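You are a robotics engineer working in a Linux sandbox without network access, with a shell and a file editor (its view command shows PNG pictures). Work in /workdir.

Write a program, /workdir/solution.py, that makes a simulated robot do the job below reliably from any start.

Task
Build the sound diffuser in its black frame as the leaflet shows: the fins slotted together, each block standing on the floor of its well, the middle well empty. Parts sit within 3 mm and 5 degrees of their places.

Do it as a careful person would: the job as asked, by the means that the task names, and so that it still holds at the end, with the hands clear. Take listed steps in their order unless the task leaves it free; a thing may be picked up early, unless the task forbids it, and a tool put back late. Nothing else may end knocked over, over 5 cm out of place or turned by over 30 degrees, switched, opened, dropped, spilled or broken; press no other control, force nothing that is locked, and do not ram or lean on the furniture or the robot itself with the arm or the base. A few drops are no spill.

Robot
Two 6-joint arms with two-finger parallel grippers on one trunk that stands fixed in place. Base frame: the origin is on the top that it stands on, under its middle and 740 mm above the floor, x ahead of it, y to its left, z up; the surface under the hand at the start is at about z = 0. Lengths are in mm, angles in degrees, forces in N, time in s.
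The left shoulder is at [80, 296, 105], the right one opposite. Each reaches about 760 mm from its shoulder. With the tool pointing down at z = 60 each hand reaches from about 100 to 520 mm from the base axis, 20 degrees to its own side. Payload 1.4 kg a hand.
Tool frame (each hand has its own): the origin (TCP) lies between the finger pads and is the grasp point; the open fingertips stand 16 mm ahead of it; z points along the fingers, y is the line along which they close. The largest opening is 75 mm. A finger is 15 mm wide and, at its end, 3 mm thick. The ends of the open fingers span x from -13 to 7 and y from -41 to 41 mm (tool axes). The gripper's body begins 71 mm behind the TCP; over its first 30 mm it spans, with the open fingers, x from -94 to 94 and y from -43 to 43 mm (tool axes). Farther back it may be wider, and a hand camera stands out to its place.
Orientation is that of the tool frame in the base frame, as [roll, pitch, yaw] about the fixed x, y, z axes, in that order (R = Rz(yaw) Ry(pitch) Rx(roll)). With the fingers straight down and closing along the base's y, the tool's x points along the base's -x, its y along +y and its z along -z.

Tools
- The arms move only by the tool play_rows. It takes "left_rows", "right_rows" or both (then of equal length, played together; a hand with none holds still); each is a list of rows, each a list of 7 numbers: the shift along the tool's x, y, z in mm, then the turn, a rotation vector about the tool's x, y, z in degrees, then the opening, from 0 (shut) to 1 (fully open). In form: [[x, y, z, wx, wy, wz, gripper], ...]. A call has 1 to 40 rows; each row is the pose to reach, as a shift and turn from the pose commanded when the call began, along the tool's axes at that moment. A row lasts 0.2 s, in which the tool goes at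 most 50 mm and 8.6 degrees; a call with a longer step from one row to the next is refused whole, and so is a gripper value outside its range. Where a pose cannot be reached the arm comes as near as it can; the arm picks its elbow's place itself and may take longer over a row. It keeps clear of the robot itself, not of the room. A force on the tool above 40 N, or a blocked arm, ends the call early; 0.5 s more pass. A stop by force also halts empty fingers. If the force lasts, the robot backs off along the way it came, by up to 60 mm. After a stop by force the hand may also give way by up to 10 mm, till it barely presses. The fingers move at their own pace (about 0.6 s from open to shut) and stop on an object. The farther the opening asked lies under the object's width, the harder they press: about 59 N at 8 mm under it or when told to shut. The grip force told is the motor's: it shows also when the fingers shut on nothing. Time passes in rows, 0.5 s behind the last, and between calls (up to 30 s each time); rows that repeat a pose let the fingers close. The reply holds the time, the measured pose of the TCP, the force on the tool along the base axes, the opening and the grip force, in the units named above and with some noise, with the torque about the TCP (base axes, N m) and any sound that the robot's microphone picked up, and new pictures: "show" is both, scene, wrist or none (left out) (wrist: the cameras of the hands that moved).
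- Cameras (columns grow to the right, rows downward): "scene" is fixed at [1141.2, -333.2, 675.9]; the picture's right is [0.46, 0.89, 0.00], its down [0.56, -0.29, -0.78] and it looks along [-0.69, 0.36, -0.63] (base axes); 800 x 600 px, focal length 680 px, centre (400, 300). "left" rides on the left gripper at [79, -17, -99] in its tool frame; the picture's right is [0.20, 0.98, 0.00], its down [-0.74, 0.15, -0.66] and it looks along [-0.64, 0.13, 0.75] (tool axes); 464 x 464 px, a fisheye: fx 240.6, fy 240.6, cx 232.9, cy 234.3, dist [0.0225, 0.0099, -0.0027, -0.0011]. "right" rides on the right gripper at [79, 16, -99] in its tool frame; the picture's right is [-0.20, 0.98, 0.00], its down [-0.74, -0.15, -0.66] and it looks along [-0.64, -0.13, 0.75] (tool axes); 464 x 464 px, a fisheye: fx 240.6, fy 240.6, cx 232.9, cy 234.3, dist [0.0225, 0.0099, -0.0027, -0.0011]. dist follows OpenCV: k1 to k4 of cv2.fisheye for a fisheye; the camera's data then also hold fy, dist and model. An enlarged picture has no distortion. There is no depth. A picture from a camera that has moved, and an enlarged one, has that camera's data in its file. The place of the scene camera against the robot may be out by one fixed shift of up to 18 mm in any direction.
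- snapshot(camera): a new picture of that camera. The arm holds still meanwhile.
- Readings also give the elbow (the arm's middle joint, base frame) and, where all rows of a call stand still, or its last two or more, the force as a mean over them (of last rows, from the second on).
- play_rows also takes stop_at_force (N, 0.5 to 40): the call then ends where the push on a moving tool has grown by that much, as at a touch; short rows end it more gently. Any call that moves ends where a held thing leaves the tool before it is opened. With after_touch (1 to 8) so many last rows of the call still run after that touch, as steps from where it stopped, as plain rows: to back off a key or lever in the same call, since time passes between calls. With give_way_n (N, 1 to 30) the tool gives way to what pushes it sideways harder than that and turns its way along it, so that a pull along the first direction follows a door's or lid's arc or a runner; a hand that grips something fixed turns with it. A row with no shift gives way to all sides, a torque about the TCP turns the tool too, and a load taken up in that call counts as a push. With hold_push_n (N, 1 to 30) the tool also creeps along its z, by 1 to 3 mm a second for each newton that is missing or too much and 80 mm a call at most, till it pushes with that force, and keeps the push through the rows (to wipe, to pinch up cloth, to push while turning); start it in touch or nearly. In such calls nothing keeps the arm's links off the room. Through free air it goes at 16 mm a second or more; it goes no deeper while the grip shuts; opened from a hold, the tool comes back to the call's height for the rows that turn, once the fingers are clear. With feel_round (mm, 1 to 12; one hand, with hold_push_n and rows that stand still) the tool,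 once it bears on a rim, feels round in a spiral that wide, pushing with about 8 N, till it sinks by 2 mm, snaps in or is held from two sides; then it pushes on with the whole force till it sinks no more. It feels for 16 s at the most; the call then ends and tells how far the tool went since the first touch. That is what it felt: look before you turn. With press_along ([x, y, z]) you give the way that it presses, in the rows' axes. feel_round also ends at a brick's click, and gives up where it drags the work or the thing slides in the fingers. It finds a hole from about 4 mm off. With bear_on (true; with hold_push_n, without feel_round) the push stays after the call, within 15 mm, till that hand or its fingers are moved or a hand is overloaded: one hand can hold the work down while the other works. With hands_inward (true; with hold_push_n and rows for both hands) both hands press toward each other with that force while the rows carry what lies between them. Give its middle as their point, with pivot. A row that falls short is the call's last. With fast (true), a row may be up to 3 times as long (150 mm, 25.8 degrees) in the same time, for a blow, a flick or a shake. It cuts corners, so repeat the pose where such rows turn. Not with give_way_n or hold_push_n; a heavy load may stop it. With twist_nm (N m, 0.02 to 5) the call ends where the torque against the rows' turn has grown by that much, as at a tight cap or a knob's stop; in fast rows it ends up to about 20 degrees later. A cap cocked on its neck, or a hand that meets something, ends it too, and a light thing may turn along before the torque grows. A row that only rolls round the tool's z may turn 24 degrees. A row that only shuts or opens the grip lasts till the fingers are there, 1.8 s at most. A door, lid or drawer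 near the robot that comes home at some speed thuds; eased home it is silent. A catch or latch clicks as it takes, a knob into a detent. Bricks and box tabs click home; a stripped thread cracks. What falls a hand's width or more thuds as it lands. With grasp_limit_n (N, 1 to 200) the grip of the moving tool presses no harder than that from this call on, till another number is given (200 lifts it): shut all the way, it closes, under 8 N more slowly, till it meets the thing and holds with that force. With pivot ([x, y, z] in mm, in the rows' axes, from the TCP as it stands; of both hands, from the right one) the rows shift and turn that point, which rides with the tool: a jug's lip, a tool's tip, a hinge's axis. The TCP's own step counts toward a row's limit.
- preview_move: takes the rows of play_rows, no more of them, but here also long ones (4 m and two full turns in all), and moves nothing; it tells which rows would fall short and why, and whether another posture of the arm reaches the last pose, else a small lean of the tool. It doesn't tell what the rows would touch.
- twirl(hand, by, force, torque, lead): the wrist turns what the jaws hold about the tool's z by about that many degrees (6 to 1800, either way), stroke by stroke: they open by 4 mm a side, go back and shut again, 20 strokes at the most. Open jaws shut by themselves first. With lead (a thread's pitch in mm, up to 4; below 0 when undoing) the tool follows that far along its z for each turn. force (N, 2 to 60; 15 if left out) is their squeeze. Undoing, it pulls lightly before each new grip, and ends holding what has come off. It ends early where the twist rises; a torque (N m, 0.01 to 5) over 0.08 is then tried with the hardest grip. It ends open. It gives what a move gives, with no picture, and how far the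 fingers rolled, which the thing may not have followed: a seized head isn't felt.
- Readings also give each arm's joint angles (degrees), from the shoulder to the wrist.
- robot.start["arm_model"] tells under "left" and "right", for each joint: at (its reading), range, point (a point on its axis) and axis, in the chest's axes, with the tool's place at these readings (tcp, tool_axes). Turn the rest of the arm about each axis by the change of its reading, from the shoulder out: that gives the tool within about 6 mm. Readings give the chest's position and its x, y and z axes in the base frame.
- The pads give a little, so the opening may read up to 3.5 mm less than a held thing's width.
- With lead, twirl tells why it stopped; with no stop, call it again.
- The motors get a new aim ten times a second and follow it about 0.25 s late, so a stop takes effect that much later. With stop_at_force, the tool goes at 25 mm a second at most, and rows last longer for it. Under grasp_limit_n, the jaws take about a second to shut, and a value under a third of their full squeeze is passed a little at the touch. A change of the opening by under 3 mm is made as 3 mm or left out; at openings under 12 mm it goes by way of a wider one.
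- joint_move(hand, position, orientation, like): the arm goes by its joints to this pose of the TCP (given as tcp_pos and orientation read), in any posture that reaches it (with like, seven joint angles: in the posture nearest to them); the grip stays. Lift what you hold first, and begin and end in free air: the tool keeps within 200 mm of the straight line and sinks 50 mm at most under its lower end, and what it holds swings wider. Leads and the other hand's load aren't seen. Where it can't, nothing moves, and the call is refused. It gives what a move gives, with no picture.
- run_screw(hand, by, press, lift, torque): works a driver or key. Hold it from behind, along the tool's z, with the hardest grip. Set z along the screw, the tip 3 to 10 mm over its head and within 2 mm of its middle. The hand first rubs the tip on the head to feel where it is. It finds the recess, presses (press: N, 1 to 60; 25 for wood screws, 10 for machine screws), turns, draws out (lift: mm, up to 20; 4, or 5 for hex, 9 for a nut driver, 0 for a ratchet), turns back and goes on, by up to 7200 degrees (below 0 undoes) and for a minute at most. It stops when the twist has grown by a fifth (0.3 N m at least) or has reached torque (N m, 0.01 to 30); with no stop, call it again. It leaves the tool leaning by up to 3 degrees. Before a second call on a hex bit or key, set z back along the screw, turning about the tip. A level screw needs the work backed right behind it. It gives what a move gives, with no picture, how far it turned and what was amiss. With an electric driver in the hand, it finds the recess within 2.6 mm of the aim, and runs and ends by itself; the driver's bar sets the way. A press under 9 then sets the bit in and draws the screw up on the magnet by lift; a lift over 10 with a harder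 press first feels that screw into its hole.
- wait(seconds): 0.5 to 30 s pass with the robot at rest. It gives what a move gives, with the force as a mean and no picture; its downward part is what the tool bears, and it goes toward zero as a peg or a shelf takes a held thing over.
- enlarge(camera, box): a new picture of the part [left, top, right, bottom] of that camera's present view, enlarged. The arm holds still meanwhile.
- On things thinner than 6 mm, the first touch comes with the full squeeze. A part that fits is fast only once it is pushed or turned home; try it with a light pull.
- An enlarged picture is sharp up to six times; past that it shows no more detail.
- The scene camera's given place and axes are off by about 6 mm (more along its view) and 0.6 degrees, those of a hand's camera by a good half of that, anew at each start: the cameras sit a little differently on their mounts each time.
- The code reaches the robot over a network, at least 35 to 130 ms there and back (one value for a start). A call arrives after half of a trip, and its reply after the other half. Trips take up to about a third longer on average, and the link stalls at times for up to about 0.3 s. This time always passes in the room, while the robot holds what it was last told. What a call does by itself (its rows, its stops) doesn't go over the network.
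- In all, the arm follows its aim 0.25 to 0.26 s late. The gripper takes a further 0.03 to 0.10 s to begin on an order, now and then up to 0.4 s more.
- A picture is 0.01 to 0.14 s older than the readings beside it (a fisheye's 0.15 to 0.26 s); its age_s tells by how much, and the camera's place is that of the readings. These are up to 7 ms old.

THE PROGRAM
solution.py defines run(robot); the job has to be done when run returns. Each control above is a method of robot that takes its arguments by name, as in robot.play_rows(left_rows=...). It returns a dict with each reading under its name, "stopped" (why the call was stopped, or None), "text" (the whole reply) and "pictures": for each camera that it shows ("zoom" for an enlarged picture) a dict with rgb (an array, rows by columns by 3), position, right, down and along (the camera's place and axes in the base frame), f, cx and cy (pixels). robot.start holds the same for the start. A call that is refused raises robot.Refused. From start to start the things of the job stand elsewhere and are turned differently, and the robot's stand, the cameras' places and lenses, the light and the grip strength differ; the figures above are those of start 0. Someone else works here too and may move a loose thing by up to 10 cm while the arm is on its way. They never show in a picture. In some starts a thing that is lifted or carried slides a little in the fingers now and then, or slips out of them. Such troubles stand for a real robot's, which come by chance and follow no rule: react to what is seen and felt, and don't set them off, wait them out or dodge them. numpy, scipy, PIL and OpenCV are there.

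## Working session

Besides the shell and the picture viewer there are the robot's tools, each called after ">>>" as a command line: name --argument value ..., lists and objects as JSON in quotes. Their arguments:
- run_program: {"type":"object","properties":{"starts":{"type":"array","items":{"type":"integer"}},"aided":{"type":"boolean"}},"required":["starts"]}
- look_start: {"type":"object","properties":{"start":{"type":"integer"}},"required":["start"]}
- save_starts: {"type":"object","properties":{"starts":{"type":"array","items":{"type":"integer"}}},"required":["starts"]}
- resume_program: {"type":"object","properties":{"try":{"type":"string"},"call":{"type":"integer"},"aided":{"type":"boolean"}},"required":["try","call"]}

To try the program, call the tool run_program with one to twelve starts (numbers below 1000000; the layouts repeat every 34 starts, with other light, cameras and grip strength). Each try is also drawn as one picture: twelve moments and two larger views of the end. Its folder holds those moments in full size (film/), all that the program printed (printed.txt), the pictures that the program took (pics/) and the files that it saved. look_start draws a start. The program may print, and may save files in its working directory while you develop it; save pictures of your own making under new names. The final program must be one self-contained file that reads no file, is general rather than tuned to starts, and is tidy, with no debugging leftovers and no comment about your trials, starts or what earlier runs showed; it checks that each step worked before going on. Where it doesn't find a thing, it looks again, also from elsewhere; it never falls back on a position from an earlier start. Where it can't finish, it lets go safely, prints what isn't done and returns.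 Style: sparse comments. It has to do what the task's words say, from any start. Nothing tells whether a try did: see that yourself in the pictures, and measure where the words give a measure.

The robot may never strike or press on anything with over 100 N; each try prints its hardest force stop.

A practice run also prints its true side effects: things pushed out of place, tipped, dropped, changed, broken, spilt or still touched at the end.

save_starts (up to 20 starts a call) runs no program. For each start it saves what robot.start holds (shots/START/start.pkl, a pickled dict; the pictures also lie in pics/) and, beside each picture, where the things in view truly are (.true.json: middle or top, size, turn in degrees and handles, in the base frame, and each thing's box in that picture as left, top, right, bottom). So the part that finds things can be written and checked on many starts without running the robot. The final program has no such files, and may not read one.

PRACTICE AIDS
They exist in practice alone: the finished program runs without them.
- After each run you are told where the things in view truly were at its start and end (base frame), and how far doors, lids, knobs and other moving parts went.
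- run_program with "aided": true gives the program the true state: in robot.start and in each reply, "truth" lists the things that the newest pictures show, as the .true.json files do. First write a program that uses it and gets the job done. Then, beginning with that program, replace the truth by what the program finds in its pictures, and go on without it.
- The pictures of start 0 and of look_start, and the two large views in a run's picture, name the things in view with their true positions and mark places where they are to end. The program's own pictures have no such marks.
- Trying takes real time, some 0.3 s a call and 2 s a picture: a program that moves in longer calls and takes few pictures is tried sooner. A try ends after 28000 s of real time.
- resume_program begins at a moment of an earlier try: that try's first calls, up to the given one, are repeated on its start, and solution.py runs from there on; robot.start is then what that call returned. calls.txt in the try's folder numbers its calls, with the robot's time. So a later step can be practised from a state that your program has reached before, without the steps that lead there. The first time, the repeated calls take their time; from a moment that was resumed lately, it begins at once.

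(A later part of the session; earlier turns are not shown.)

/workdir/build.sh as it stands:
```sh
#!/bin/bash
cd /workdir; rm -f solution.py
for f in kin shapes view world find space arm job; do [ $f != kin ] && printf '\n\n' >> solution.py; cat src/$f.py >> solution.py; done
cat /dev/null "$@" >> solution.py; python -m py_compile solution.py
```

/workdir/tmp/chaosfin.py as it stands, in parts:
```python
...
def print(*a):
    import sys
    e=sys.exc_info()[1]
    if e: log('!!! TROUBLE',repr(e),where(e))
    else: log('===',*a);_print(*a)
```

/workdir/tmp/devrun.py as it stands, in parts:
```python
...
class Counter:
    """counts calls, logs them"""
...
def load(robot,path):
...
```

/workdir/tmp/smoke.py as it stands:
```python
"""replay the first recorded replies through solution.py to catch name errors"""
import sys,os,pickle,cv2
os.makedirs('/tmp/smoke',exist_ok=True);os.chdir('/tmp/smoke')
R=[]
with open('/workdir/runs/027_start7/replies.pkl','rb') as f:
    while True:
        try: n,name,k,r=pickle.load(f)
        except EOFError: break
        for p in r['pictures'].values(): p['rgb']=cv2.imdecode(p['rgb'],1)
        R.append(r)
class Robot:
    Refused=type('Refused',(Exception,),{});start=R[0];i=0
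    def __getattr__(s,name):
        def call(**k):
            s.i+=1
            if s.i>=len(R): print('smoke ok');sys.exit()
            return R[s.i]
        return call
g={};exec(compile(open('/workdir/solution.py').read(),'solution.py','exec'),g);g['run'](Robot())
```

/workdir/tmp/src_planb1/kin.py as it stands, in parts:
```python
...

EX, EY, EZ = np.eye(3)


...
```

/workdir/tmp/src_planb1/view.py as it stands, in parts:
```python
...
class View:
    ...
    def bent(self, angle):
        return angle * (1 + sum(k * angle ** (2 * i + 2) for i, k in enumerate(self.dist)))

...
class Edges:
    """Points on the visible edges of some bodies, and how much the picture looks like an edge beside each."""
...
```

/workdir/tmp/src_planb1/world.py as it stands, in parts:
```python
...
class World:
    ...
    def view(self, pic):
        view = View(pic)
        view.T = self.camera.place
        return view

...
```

```bash
cd /workdir; cat src/view.py src/world.py
```

```text
def tones(rgb):
    """Log brightness, warmth and greenness; a colour cast only shifts them."""
    r, g, b = np.moveaxis(np.log(np.asarray(rgb, np.float32) + 8), -1, 0)
    return np.stack([(r + g + b) / 3, r - b, g - (r + b) / 2], -1)


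TONES = np.array(list(TONE.values()) + [TONE['black']])


class View:
    """A picture with its lens and its camera pose T."""

    def __init__(self, pic):
        self.rgb = cv2.GaussianBlur(np.asarray(pic['rgb'], np.float32), (0, 0), 0.7)
        u, _, vt = np.linalg.svd(np.stack([pic['right'], pic['down'], pic['along']], 1))
        self.T = pose(u @ vt, pic['position'])
        self.f, self.centre = float(pic['f']), np.array([pic['cx'], pic['cy']]) - 0.5
        self.dist = pic.get('dist')
        self.size = np.array(self.rgb.shape[1::-1])

    def bent(self, angle):
        return angle * (1 + sum(k * angle ** (2 * i + 2) for i, k in enumerate(self.dist)))

    def project(self, P):
        C = apply(inv(self.T), P)
        if self.dist is None:
            return self.centre + self.f * C[..., :2] / np.maximum(C[..., 2:], 1e-3)
        r = np.hypot(C[..., 0], C[..., 1]) + 1e-9
        angle = np.minimum(np.arctan2(r, C[..., 2]), 1.5)
        return self.centre + self.f * C[..., :2] * (self.bent(angle) / r)[..., None]

    def rays(self, uv):
        xy = (np.asarray(uv, float) - self.centre) / self.f
        r = np.linalg.norm(xy, axis=-1, keepdims=True) + 1e-9
        angle = np.arctan(r)
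        if self.dist is not None:
            angle = r
            for _ in range(5):
                angle = angle * r / self.bent(angle)
        return np.concatenate([xy / r * np.sin(angle), np.cos(angle)], -1) @ self.T[:3, :3].T

    def shows(self, uv, border=3):
        ok = ((uv > border) & (uv < self.size - 1 - border)).all(-1)
        if self.dist is not None:
            ok &= np.linalg.norm(uv - self.centre, axis=-1) < 1.1 * self.f - border
        return ok

    def sample(self, uv):
        return cv2.remap(self.rgb, np.float32(uv[..., 0]), np.float32(uv[..., 1]), cv2.INTER_LINEAR,
                         borderMode=cv2.BORDER_REPLICATE)


def cast(origin, dirs, bodies):
    """For each ray: the index of the body and solid that it meets first, the distance and the face's plane."""
    best = np.full(len(dirs), 1e5)
    hit = np.full((len(dirs), 2), -1)
    plane = np.tile([0.0, 0, 1, 0], (len(dirs), 1))
    for b, (T, solids, _) in enumerate(bodies):
        o, local = apply(inv(T), origin), dirs @ T[:3, :3]
        for s, solid in enumerate(solids):
            to = solid.corners - o
            to /= np.linalg.norm(to, axis=1, keepdims=True)
            mid = to.mean(0)
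            idx = np.nonzero(local @ mid >= (to @ mid).min() - 1e-9 if (to @ mid).min() > 0 else best > 0)[0]
            if not len(idx):
                continue
            slope = local[idx] @ solid.n.T + 1e-12
            t = (solid.d - solid.n @ o) / slope
            enter = np.where(slope < 0, t, -1e9)
            face, near = enter.argmax(1), enter.max(1)
            ok = (near < np.where(slope > 0, t, 1e9).min(1)) & (near > 0) & (near < best[idx])
            idx, face = idx[ok], face[ok]
            best[idx], hit[idx] = near[ok], (b, s)
            n = solid.n[face] @ T[:3, :3].T
            plane[idx] = np.column_stack([n, solid.d[face] + n @ T[:3, 3]])
    return hit, best, plane


class Edges:
    """Points on the visible edges of some bodies, and how much the picture looks like an edge beside each."""

    def __init__(self, view, bodies, wanted, reach, spacing=4.0):
        P, along, owner = [], [], []
        for b in wanted:
            T, solids, _ = bodies[b]
            E = apply(T, np.concatenate([s.edges for s in solids]))
            which = np.concatenate([[i] * len(s.edges) for i, s in enumerate(solids)])
            d = E[:, 1] - E[:, 0]
            px = np.linalg.norm(np.diff(view.project(E), axis=1)[:, 0], axis=1)
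            count = np.minimum(px / spacing, np.linalg.norm(d, axis=1) / 1.5).astype(int)
            k = np.repeat(np.arange(len(E)), count)
            at = (np.arange(len(k)) - np.repeat(np.cumsum(count) - count, count) + 0.5) / count[k]
            P.append(E[k, 0] + d[k] * at[:, None])
            along.append(d[k] / np.linalg.norm(d[k], axis=1, keepdims=True))
            owner.append(np.column_stack([np.full(len(k), b), which[k]]))
        P, along, owner = map(np.concatenate, (P, along, owner))
        uv = view.project(P)
        keep = view.shows(uv, 5)
        P, along, owner, uv = P[keep], along[keep], owner[keep], uv[keep]
        t = view.project(P + 0.1 * along) - uv
        t /= np.linalg.norm(t, axis=1, keepdims=True) + 1e-12
        n = np.column_stack([-t[:, 1], t[:, 0]])
        material = np.array([MATERIALS.index(m) for _, _, m in bodies] + [0])
        (h0, _, f0), (h1, _, f1) = (cast(view.T[:3, 3], view.rays(uv + s * n), bodies) for s in (-1.6, 1.6))
        m0, m1 = material[h0[:, 0]], material[h1[:, 0]]
        own = [(h == owner).all(1) & (np.abs((f[:, :3] * P).sum(1) - f[:, 3]) < 0.01) for h, f in ((h0, f0), (h1, f1))]
        alike = (m0 == m1) & ((f0[:, :3] * f1[:, :3]).sum(1) > 0.9)
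        keep = (own[0] | own[1]) & ~alike & (np.maximum(m0, m1) < MATERIALS.index('hand'))
        self.P, self.body, self.uv, self.n = P[keep], owner[keep, 0], uv[keep], n[keep]
        self.outline = (m0 != m1)[keep]
        self.reach = reach
        self.slope = np.stack([((view.project(self.P + 0.05 * e) - self.uv) * self.n).sum(1) / 0.05 for e in np.eye(3)], 1)
        self.score = self.offset = np.zeros((0, 2 * reach + 1))
        if keep.any():
            self.measure(view, t[keep], (TONES[m1] - TONES[m0])[keep])

    def measure(self, view, t, step):
        s = np.arange(-self.reach - 3, self.reach + 4)
        line = self.uv[:, None] + s[:, None] * self.n[:, None]
        rgb = np.mean([view.sample(line + k * t[:, None]) for k in (-2, -1, 0, 1, 2)], 0)
        rise = np.linalg.norm(rgb[:, 2:] - rgb[:, :-2], axis=2)
        a, b, c = rise[:, 1:-3], rise[:, 2:-2], rise[:, 3:-1]
        peak = (b > a) & (b >= c) & view.shows(line[:, 3:-3])
        self.offset = s[3:-3] + np.where(peak, 0.5 * (a - c) / np.minimum(a - 2 * b + c, -1e-6), 0)
        tone = tones(rgb)
        change = (tone[:, 5:-1] - tone[:, 1:-5]) * (0.45, 1, 1.5)
        want = step * (0.45, 1, 1.5)
        match = (change * want[:, None]).sum(2) / ((want ** 2).sum(1)[:, None] + 1e-6)
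        contrast = b / (rgb[:, 3:-3].mean(2) + 25)
        self.score = peak * np.where(self.outline[:, None], np.clip(match * 1.5, 0, 1) * contrast / (contrast + 0.05),
                                     0.6 * contrast ** 2 / (contrast ** 2 + 0.12 ** 2))

    def nearest(self, expect, width):
        """The best edge near the expected offsets: its offset and its weight."""
        w = self.score * np.exp(-0.5 * ((self.offset - expect[:, None]) / np.reshape(width, (-1, 1))) ** 2)
        k = w.argmax(1)
        rows = np.arange(len(k))
        return self.offset[rows, k], w[rows, k]

    def shifts(self):
        """Pixels across each edge for a twist (mm, radians about the base origin) of its body."""
        return np.column_stack([self.slope, np.cross(self.P, self.slope)])


def twist(d):
    return pose(Rotation.from_rotvec(d[3:]).as_matrix(), d[:3])


def about(p):
    """Maps a twist about the point p to the same twist about the base origin."""
    A = np.eye(6)
    A[:3, 3:] = np.cross(p, np.eye(3)).T
    return A


def spread(T, mm, degrees):
    """Covariance of a twist about the base origin, from sigmas along the axes of the pose T."""
    A = about(T[:3, 3]) @ np.kron(np.eye(2), T[:3, :3])
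    return A @ np.diag(np.r_[np.ones(3) * mm, np.ones(3) * np.radians(degrees)] ** 2 + 1e-12) @ A.T


def search(edges, J, start, root, rng):
    """Best parameters for edges that lie J.z off, by a population that narrows down on the picture's edges."""
    reach = edges.reach
    pick = rng.permutation(len(J))[:350]
    J, score = J[pick], np.pad(edges.score[pick], ((0, 0), (1, 1)))
    rows = np.arange(len(J))[:, None]
    Z = start + rng.standard_normal((1500, J.shape[1])) @ root.T
    width = max(reach / 8, 1.5)
    while True:
        table = np.zeros_like(score)
        for k in range(-int(2 * width), int(2 * width) + 1):
            table = np.maximum(table, np.roll(score, k, 1) * math.exp(-0.5 * (k / width) ** 2))
        table[:, [0, -1]] = 0
        for _ in range(2):
            at = np.clip(np.rint(J @ Z.T).astype(int) + reach + 1, 0, 2 * reach + 2)
            value = table[rows, at].mean(0) - 0.002 * (Z ** 2).sum(1)
            Z = Z[np.argsort(-value)[:60]]
            step = np.linalg.cholesky(np.linalg.inv(J.T @ J / len(J) / (0.7 * width) ** 2 + 4 * np.linalg.inv(root @ root.T)))
            Z = np.vstack([Z, np.repeat(Z, 14, 0) + rng.standard_normal((840, J.shape[1])) @ step.T])
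        if width <= 1.5:
            return Z[:60]
        width = max(width / 1.6, 1.5)


def settle(edges, J, z, base, widths):
    """Weighted least squares on the nearest edges; z is whitened, so its prior is the unit ball."""
    for width in widths:
        offset, w = edges.nearest(J @ (z - base), width)
        w = w * min(1.0, 120 / (w.sum() + 1e-9)) / (0.8 * width) ** 2
        info = (J.T * w) @ J
        z = np.linalg.solve(info + np.eye(len(z)), (J.T * w) @ (offset + J @ base))
    return z, info, edges.nearest(J @ (z - base), 1.2)[1]


class Fit:
    """The rigid move D of the wanted bodies that lays their edges on those of the picture."""

    def __init__(self, view, bodies, wanted, cov):
        rng = np.random.default_rng(0)
        pivot = np.mean([bodies[b][0][:3, 3] for b in wanted], 0)
        back = np.linalg.inv(about(pivot))
        L = np.linalg.cholesky(back @ cov @ back.T + 1e-10 * np.eye(6))
        z, root = np.zeros(6), 1.4 * np.eye(6)
        self.D, self.quality, self.count = np.eye(4), 0.0, 0
        edges = Edges(view, bodies, wanted, 1)
        for turn in range(4):
            if len(edges.P) < 8:
                return
            J = edges.shifts() @ about(pivot) @ L
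            reach = int(np.clip(2.6 * np.percentile(np.linalg.norm(J @ root, axis=1), 75), 4, 70))
            moved = [(self.D @ T if b in wanted else T, s, m) for b, (T, s, m) in enumerate(bodies)]
            edges = Edges(view, moved, wanted, reach)
            if len(edges.P) < 8:
                return
            J, base = edges.shifts() @ about(pivot) @ L, z
            starts = [z]
            if reach > 5:
                starts += list(base + search(edges, J, np.zeros(6), root, rng)[:48:6])
            tries = [settle(edges, J, s, base, (2.5, 1.8, 1.2, 1.0)) for s in starts]
            z, info, w = max(tries, key=lambda t: t[2].mean() - 0.002 * t[0] @ t[0])
            self.D = pose(None, pivot) @ twist(L @ z) @ pose(None, -pivot)
            moved_px = np.abs(J @ (z - base)).mean()
            root = np.linalg.cholesky(np.linalg.inv(J.T @ J / len(J) / (0.5 + 0.08 * moved_px) ** 2 + np.eye(6)))
            if moved_px < 1.0 and reach < 12:
                break
        self.quality, self.count = float(w.mean()) * (len(w) >= 12), len(w)
        W = np.linalg.inv(about(pivot) @ L)
        self.info, self.pull = W.T @ info @ W, W.T @ z
def adjoint(T):
    return about(T[:3, 3]) @ np.kron(np.eye(2), T[:3, :3])


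def planar(x, y, yaw=0.0, z=0.0):
    return pose(rot(EZ, yaw), (x, y, z))


def yaw_of(T):
    return math.degrees(math.atan2(T[1, 0], T[0, 0]))


def untwist(T):
    return np.r_[T[:3, 3], np.radians(rotvec(T[:3, :3]))]


def variances(mm, degrees):
    return np.r_[np.ones(3) * mm, np.ones(3) * np.radians(degrees)] ** 2


def level_sigmas(T, mm, degrees):
    """Sigmas, along its own axes, of a thing that may shift and turn on a level surface."""
    up = np.rint(np.abs(T[2, :3]))
    return mm * (1 - up), degrees * up


def error_basis(q, play):
    """How far each joint truly stands from its reading: per offset, per give under weight and per backlash."""
    T, axes, points = chain(q)
    masses = [((points[1] + points[2]) / 2, 1.5), ((points[2] + points[3]) / 2, 1.0), (points[3], 0.45),
              (points[4], 0.4), (apply(T, (-44, 0, -100)), 0.7)]
    torque = [sum(m * np.cross(p - points[i], -0.00981 * EZ) @ axes[i] for p, m in masses[max(i - 1, 0):]) for i in range(6)]
    return np.hstack([np.eye(6), np.diag(torque)[:, 1:], np.diag(-play)[:, [0, 4]]])


class Thing:
    """Something rigid at T in its parent's frame, or in the base frame if it has none."""

    def __init__(self, kind, T, parent=None):
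        self.kind, self.T, self.parent, self.slot = kind, T, parent, None

    @property
    def place(self):
        return self.T if self.parent is None else self.parent.place @ self.T

    def rides_on(self, other):
        return self is other or self.parent is not None and self.parent.rides_on(other)


class World:
    """A Kalman filter over the arm's errors, the hand camera's mount and the places of all things."""

    WANDER = variances(1.1, 0.22)
    BIAS = 0.3

    def __init__(self, reading, mount):
        self.errors = np.r_[np.zeros(6), 0.03, 0.3, 0, 0, 0, 0.14, 0.07]
        self.P = np.diag(np.r_[0.01, 1.5, 2.5, 2, 1.5, 2, 0.1, 0.35, 0.5, 0.4, 0.4, 0.05, 0.05] ** 2)
        self.nodes, self.things, self.spare = [], [], []
        self.reading, self.gap = reading, 75.0
        self.q, self.play = joints(reading)[0], np.zeros(6)
        self.stand = self.add('stand', planar(*SHOULDER[:2]), None, (0, 0, 6), (0.7, 0.9, 0))
        self.flange = Thing('flange', reading, self.stand)
        self.hand = self.add('hand', np.eye(4), self.flange, 0.9, 0.18)
        self.camera = self.add('camera', mount, self.hand, (3, 3, 5), 0.3)
        self.follow(reading)

    def add(self, kind, T, parent, mm, degrees):
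        thing = Thing(kind, T, parent)
        if not self.spare:
            self.spare.append(slice(len(self.P), len(self.P) + 6))
            self.P = np.pad(self.P, (0, 6))
        thing.slot = self.spare.pop()
        self.nodes.append(thing)
        if kind in SHAPES:
            self.things.append(thing)
        self.put(thing, T, parent, mm, degrees)
        return thing

    def remove(self, thing):
        self.things.remove(thing)
        self.nodes.remove(thing)
        self.spare.append(thing.slot)

    def others(self, *things):
        return [t for t in self.things if not any(t.rides_on(thing) for thing in things)]

    def put(self, thing, T, parent, mm, degrees):
        """Give a thing a new place, with sigmas along its own axes."""
        thing.T, thing.parent = T, parent
        self.P[thing.slot] = self.P[:, thing.slot] = 0
        self.loosen(thing, mm, degrees)

    def leave(self, thing, T, mm, degrees):
        """The hand has left a thing on the table at T, so the thing shares the hand's error."""
        self.put(thing, T, None, 0, 0)
        share = np.diag(np.concatenate((mm, degrees)) > 0) @ adjoint(inv(T)) @ self.jacobian(self.hand)
        self.P[thing.slot] = share @ self.P
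        self.P[:, thing.slot] = self.P @ share.T
        self.loosen(thing, mm, degrees)

    def loosen(self, thing, mm, degrees):
        self.P[thing.slot, thing.slot] += np.diag(variances(mm, degrees))

    def pass_by(self, q):
        self.play = np.clip(self.play + (q - self.q) / 0.14, -1, 1)
        self.q = q

    def follow(self, reading):
        """Take in a new reading of the tool's pose."""
        step = inv(self.reading) @ reading
        way = np.linalg.norm(step[:3, 3]) + 3 * np.linalg.norm(rotvec(step[:3, :3]))
        keep, s = math.exp(-way / 200 - 0.05 * min(way / 3, 1)), self.hand.slot
        self.hand.T = twist(keep * untwist(self.hand.T))
        self.P[s] *= keep
        self.P[:, s] *= keep
        self.P[s, s] += (1 - keep ** 2) * np.diag(self.WANDER)
        self.reading = reading
        self.pass_by(joints(reading)[0])
        self.basis = error_basis(self.q, self.play)
        self.place_flange()

    def place_flange(self):
        T, axes, points = chain(self.q + self.basis @ self.errors)
        self.base = self.stand.T @ planar(*-SHOULDER[:2])
        self.flange.T = planar(*-SHOULDER[:2]) @ T
        self.arm_jacobian = adjoint(self.base) @ np.radians(np.vstack([np.cross(points, axes).T, axes.T])) @ self.basis

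    def readings_for(self, T):
        """The joint readings at which the tool truly stands at T, with the backlash as it lies now."""
        keep = math.exp(-np.linalg.norm(T[:3, 3] - self.hand.place[:3, 3]) / 200)
        q = true = joints(inv(self.base) @ T @ twist(-keep * untwist(self.hand.T)))[0]
        for _ in range(2):
            q = true - error_basis(q, self.play) @ self.errors
        return q

    def jacobian(self, thing):
        J = np.zeros((6, len(self.P)))
        while thing is not None:
            if thing is self.flange:
                J[:, :len(self.errors)] = self.arm_jacobian
            else:
                J[:, thing.slot] = adjoint(thing.place)
            thing = thing.parent
        return J

    def shift(self, x):
        self.errors = self.errors + x[:len(self.errors)]
        for node in self.nodes:
            node.T = node.T @ twist(x[node.slot])
        self.place_flange()

    def view(self, pic):
        view = View(pic)
        view.T = self.camera.place
        return view

    def bodies(self, things=None):
        return [(t.place, SHAPES[t.kind], MATERIAL[t.kind]) for t in (self.things if things is None else things)] + [
            (self.hand.place, hand_solids(self.gap, 1.0), 'hand')]

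    def noise(self, view, T, solids):
        """What it does to a fit that a body's edges all lie a part of a pixel off."""
        corners = apply(T, np.concatenate([s.corners for s in solids]))
        ray = corners.mean(0) - view.T[:3, 3]
        far, size = np.linalg.norm(ray), np.linalg.norm(corners.std(0))
        mm = self.BIAS * far / view.f
        axes = np.linalg.svd(ray[None])[2].T
        return spread(pose(axes, corners.mean(0)), (mm * far / size, mm, mm), math.degrees(mm / size))

    def fit(self, view, thing, doubt=None):
        """Fit a thing, with what rides on it, to the picture. The belief stays as it is.

        A doubt is how far the thing may have moved: mm and degrees along its own axes or, as plain numbers, on the level."""
        view.T = self.camera.place
        if doubt and np.isscalar(doubt[0]):
            doubt = level_sigmas(thing.place, *doubt)
        if thing is self.hand:
            bodies, moving = [(thing.place, tip_solids(self.gap), 'black')], [0]
        else:
            bodies = self.bodies()
            moving = [i for i, t in enumerate(self.things) if t.rides_on(thing)]
        H = self.jacobian(thing) - self.jacobian(self.camera)
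        noise = self.noise(view, *bodies[moving[0]][:2])
        S = H @ self.P @ H.T + noise
        if doubt is not None:
            S = S + spread(thing.place, *doubt)
        fit = Fit(view, bodies, moving, S)
        fit.thing, fit.noise, fit.doubt = thing, noise, doubt
        return fit

    def believe(self, fit):
        thing, I = fit.thing, np.eye(6)
        if fit.doubt is not None:
            self.loosen(thing, *fit.doubt)
        seen = inv(self.camera.place) @ fit.D @ thing.place
        blur = adjoint(fit.D @ thing.place).T @ np.linalg.inv(I + fit.info @ fit.noise)
        info, pull = blur @ fit.info @ adjoint(fit.D @ thing.place), blur @ fit.pull
        done = np.zeros(len(self.P))
        for _ in range(4):
            H = adjoint(inv(thing.place)) @ (self.jacobian(thing) - self.jacobian(self.camera))
            gain = self.P @ H.T @ np.linalg.inv(I + info @ H @ self.P @ H.T)
            miss = untwist(inv(thing.place) @ self.camera.place @ seen)
            step = gain @ (pull + info @ (miss + H @ done)) - done
            self.shift(step)
            done += step
        self.P = self.P - gain @ info @ H @ self.P
        self.P = (self.P + self.P.T) / 2

    def best_fit(self, view, thing, doubt=None, gain=0.03):
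        """The doubt counts only if it makes the fit better by the gain."""
        fits = [self.fit(view, thing)] + ([self.fit(view, thing, doubt)] if doubt else [])
        return max(fits, key=lambda f: f.quality - gain * bool(f.doubt))

    def accept(self, view, fit, least):
        if fit.quality > least:
            self.believe(fit)
        view.T = self.camera.place
        return fit.quality > least

    def observe(self, view, thing, least=0.25, doubt=None, gain=0.03):
        return self.accept(view, self.best_fit(view, thing, doubt, gain), least)

    def seek(self, view, thing, guesses, least, doubt=None):
        """Take in a thing that stands near one of these places in its parent's frame, but not inside another thing."""
        old, fits = thing.T, []
        for thing.T in guesses:
            fit = self.fit(view, thing, doubt)
            fit.quality *= room([fit.D @ thing.place], core(thing.kind), self.others(thing), False) > 0
            fits.append((fit, thing.T))
        fit, T = max(fits, key=lambda f: f[0].quality)
        thing.T = T if fit.quality > least else old
        # A guess comes from the picture, so it must tell nothing about the arm.
        fit.doubt = doubt and tuple(5 * np.array(d) for d in fit.doubt)
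        return self.accept(view, fit, least)
```

```bash
cd /workdir; python - <<'E'
def sub(p,a,b,n=1):
    s=open(p).read();assert s.count(a)>=1,(p,a);open(p,'w').write(s.replace(a,b,n))
def head(p,t): s=open(p).read();open(p,'w').write(t+s)
head('src/kin.py','''"""Builds the sound diffuser with the right arm and its hand camera.

Things are found by their colour and then tracked by fitting their edges. The frame is drawn aside so that the hand
reaches the rack, filled in the leaflet's order and pushed back. Lengths are in mm, angles in degrees.
"""
''')
sub('src/kin.py',"EX, EY, EZ = np.eye(3)\n","# Poses and the arm's kinematics\n\nEX, EY, EZ = np.eye(3)\n")
head('src/shapes.py','# Shapes\n\n')
head('src/view.py','# Fitting edges to a picture\n\n')
head('src/world.py','# What is known of the scene\n\n')
head('src/find.py','# Finding things by their colour\n\n')
head('src/space.py','# Free room\n\n')
head('src/arm.py','# Moving the arm\n\n')
head('src/job.py',"# The job\n\n# The leaflet's view from above.\n")
sub('src/view.py','''    """A picture with its lens and its camera pose T."""''','''    """A fisheye picture with its lens and its camera pose T."""''')
sub('src/view.py',"self.dist = pic.get('dist')","self.dist = pic['dist']")
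sub('src/view.py',"""        if self.dist is None:
            return self.centre + self.f * C[..., :2] / np.maximum(C[..., 2:], 1e-3)
""","")
sub('src/view.py',"""        r = np.linalg.norm(xy, axis=-1, keepdims=True) + 1e-9
        angle = np.arctan(r)
        if self.dist is not None:
            angle = r
            for _ in range(5):
                angle = angle * r / self.bent(angle)
""","""        angle = r = np.linalg.norm(xy, axis=-1, keepdims=True) + 1e-9
        for _ in range(5):
            angle = angle * r / self.bent(angle)
""")
sub('src/view.py',"""        ok = ((uv > border) & (uv < self.size - 1 - border)).all(-1)
        if self.dist is not None:
            ok &= np.linalg.norm(uv - self.centre, axis=-1) < 1.1 * self.f - border
        return ok
""","""        inside = ((uv > border) & (uv < self.size - 1 - border)).all(-1)
        return inside & (np.linalg.norm(uv - self.centre, axis=-1) < 1.1 * self.f - border)
""")
sub('src/view.py',"""            moved = [(self.D @ T if b in wanted else T, s, m) for b, (T, s, m) in enumerate(bodies)]
            edges = Edges(view, moved, wanted, reach)""","""            shifted = [(self.D @ T if b in wanted else T, s, m) for b, (T, s, m) in enumerate(bodies)]
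            edges = Edges(view, shifted, wanted, reach)""")
sub('src/view.py',"        for turn in range(4):\n            if len(edges.P) < 8:","        for _ in range(4):\n            if len(edges.P) < 8:")
E
./build.sh; python - <<'E'
import ast,re,collections
s=open('/workdir/solution.py').read();t=ast.parse(s)
names=collections.Counter(re.findall(r'[A-Za-z_][A-Za-z_0-9]*',s))
for n in ast.walk(t):
    if isinstance(n,(ast.FunctionDef,ast.ClassDef)) and names[n.name]<2 and not n.name.startswith('__'): print('unused',n.name)
    if isinstance(n,ast.Assign):
        for x in ast.walk(n):
            if isinstance(x,ast.Name) and isinstance(x.ctx,ast.Store) and names[x.id]<2: print('unused var',x.id)
            if isinstance(x,ast.Attribute) and isinstance(x.ctx,ast.Store) and names[x.attr]<2: print('unused attr',x.attr)
    if isinstance(n,ast.FunctionDef):
        loads={x.id for x in ast.walk(n) if isinstance(x,ast.Name) and isinstance(x.ctx,ast.Load)}
        for a in n.args.args:
            if a.arg not in loads and a.arg!='self': print('unused arg',n.name,a.arg)
        for x in ast.walk(n):
            if isinstance(x,ast.Name) and isinstance(x.ctx,ast.Store) and x.id not in loads and x.id!='_': print('unused local',n.name,x.id)
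print(len(s.split('\n')),max(map(len,s.split('\n'))),sum(len(l)>130 for l in s.split('\n')))
E
python -m pyflakes solution.py 2>&1 | head; grep -n "^ *#" solution.py
```

```text
1786 144 17
python3.13: No module named pyflakes
17:# Poses and the arm's kinematics
101:# Shapes
191:# Fitting edges to a picture
417:# What is known of the scene
651:        # A guess comes from the picture, so it must tell nothing about the arm.
656:# Finding things by their colour
744:# Free room
809:# Moving the arm
1014:# The job
1016:# The leaflet's view from above.
1029:# Seen from the rack: where the frame is out of the hand's way, and where a fin is stood for a new grip.
1119:    # Looking
1287:    # Holding
1322:    # Blocks
1478:    # The frame
1535:    # Fins
1542:            # With this roll the fingertip's edge lies flat on the fin.
1704:    # The whole job
```

```bash
cd /workdir; python - <<'E'
import glob,json,collections
c=collections.Counter();fs=[]
for p in glob.glob('runs/*/pics/*_right.json')[::7]+glob.glob('shots/*/pics/*right.json'):
    d=json.load(open(p));c[(d.get('model'),len(d.get('dist') or []))]+=1;fs.append(d['f'])
print(c,sorted(fs)[0],sorted(fs)[len(fs)//2],sorted(fs)[-1])
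E
./build.sh tmp/devrun.py && python tmp/smoke.py && for s in 038_start121/state009.pkl 060_start123/state009.pkl; do python tmp/mock.py $s | tail -1; done; grep -c . tmp/t82.py
```

```text
Counter({('fisheye', 4): 2088}) 240.6 240.6 240.6
smoke ok
038_start121/state009.pkl ok 253 639 cpu 14 [ 1. 13.]
060_start123/state009.pkl ok 261 650 cpu 18 [2. 9.]
19
```

```bash
cd /workdir; rm -rf tmp/src_run061; cp -r src tmp/src_run061; tail -3 solution.py | cut -c1-80
```

```text
            G=T@side@block_hold(kind,t)
            if G[2,2]<-.3 and easy([G,raised(G,25)]) and room([G],hand_points(56
    job.take_block(b,p,pl);job.arm.travel(job.carry(b,T),24);job.arm.grip(60);jo
```

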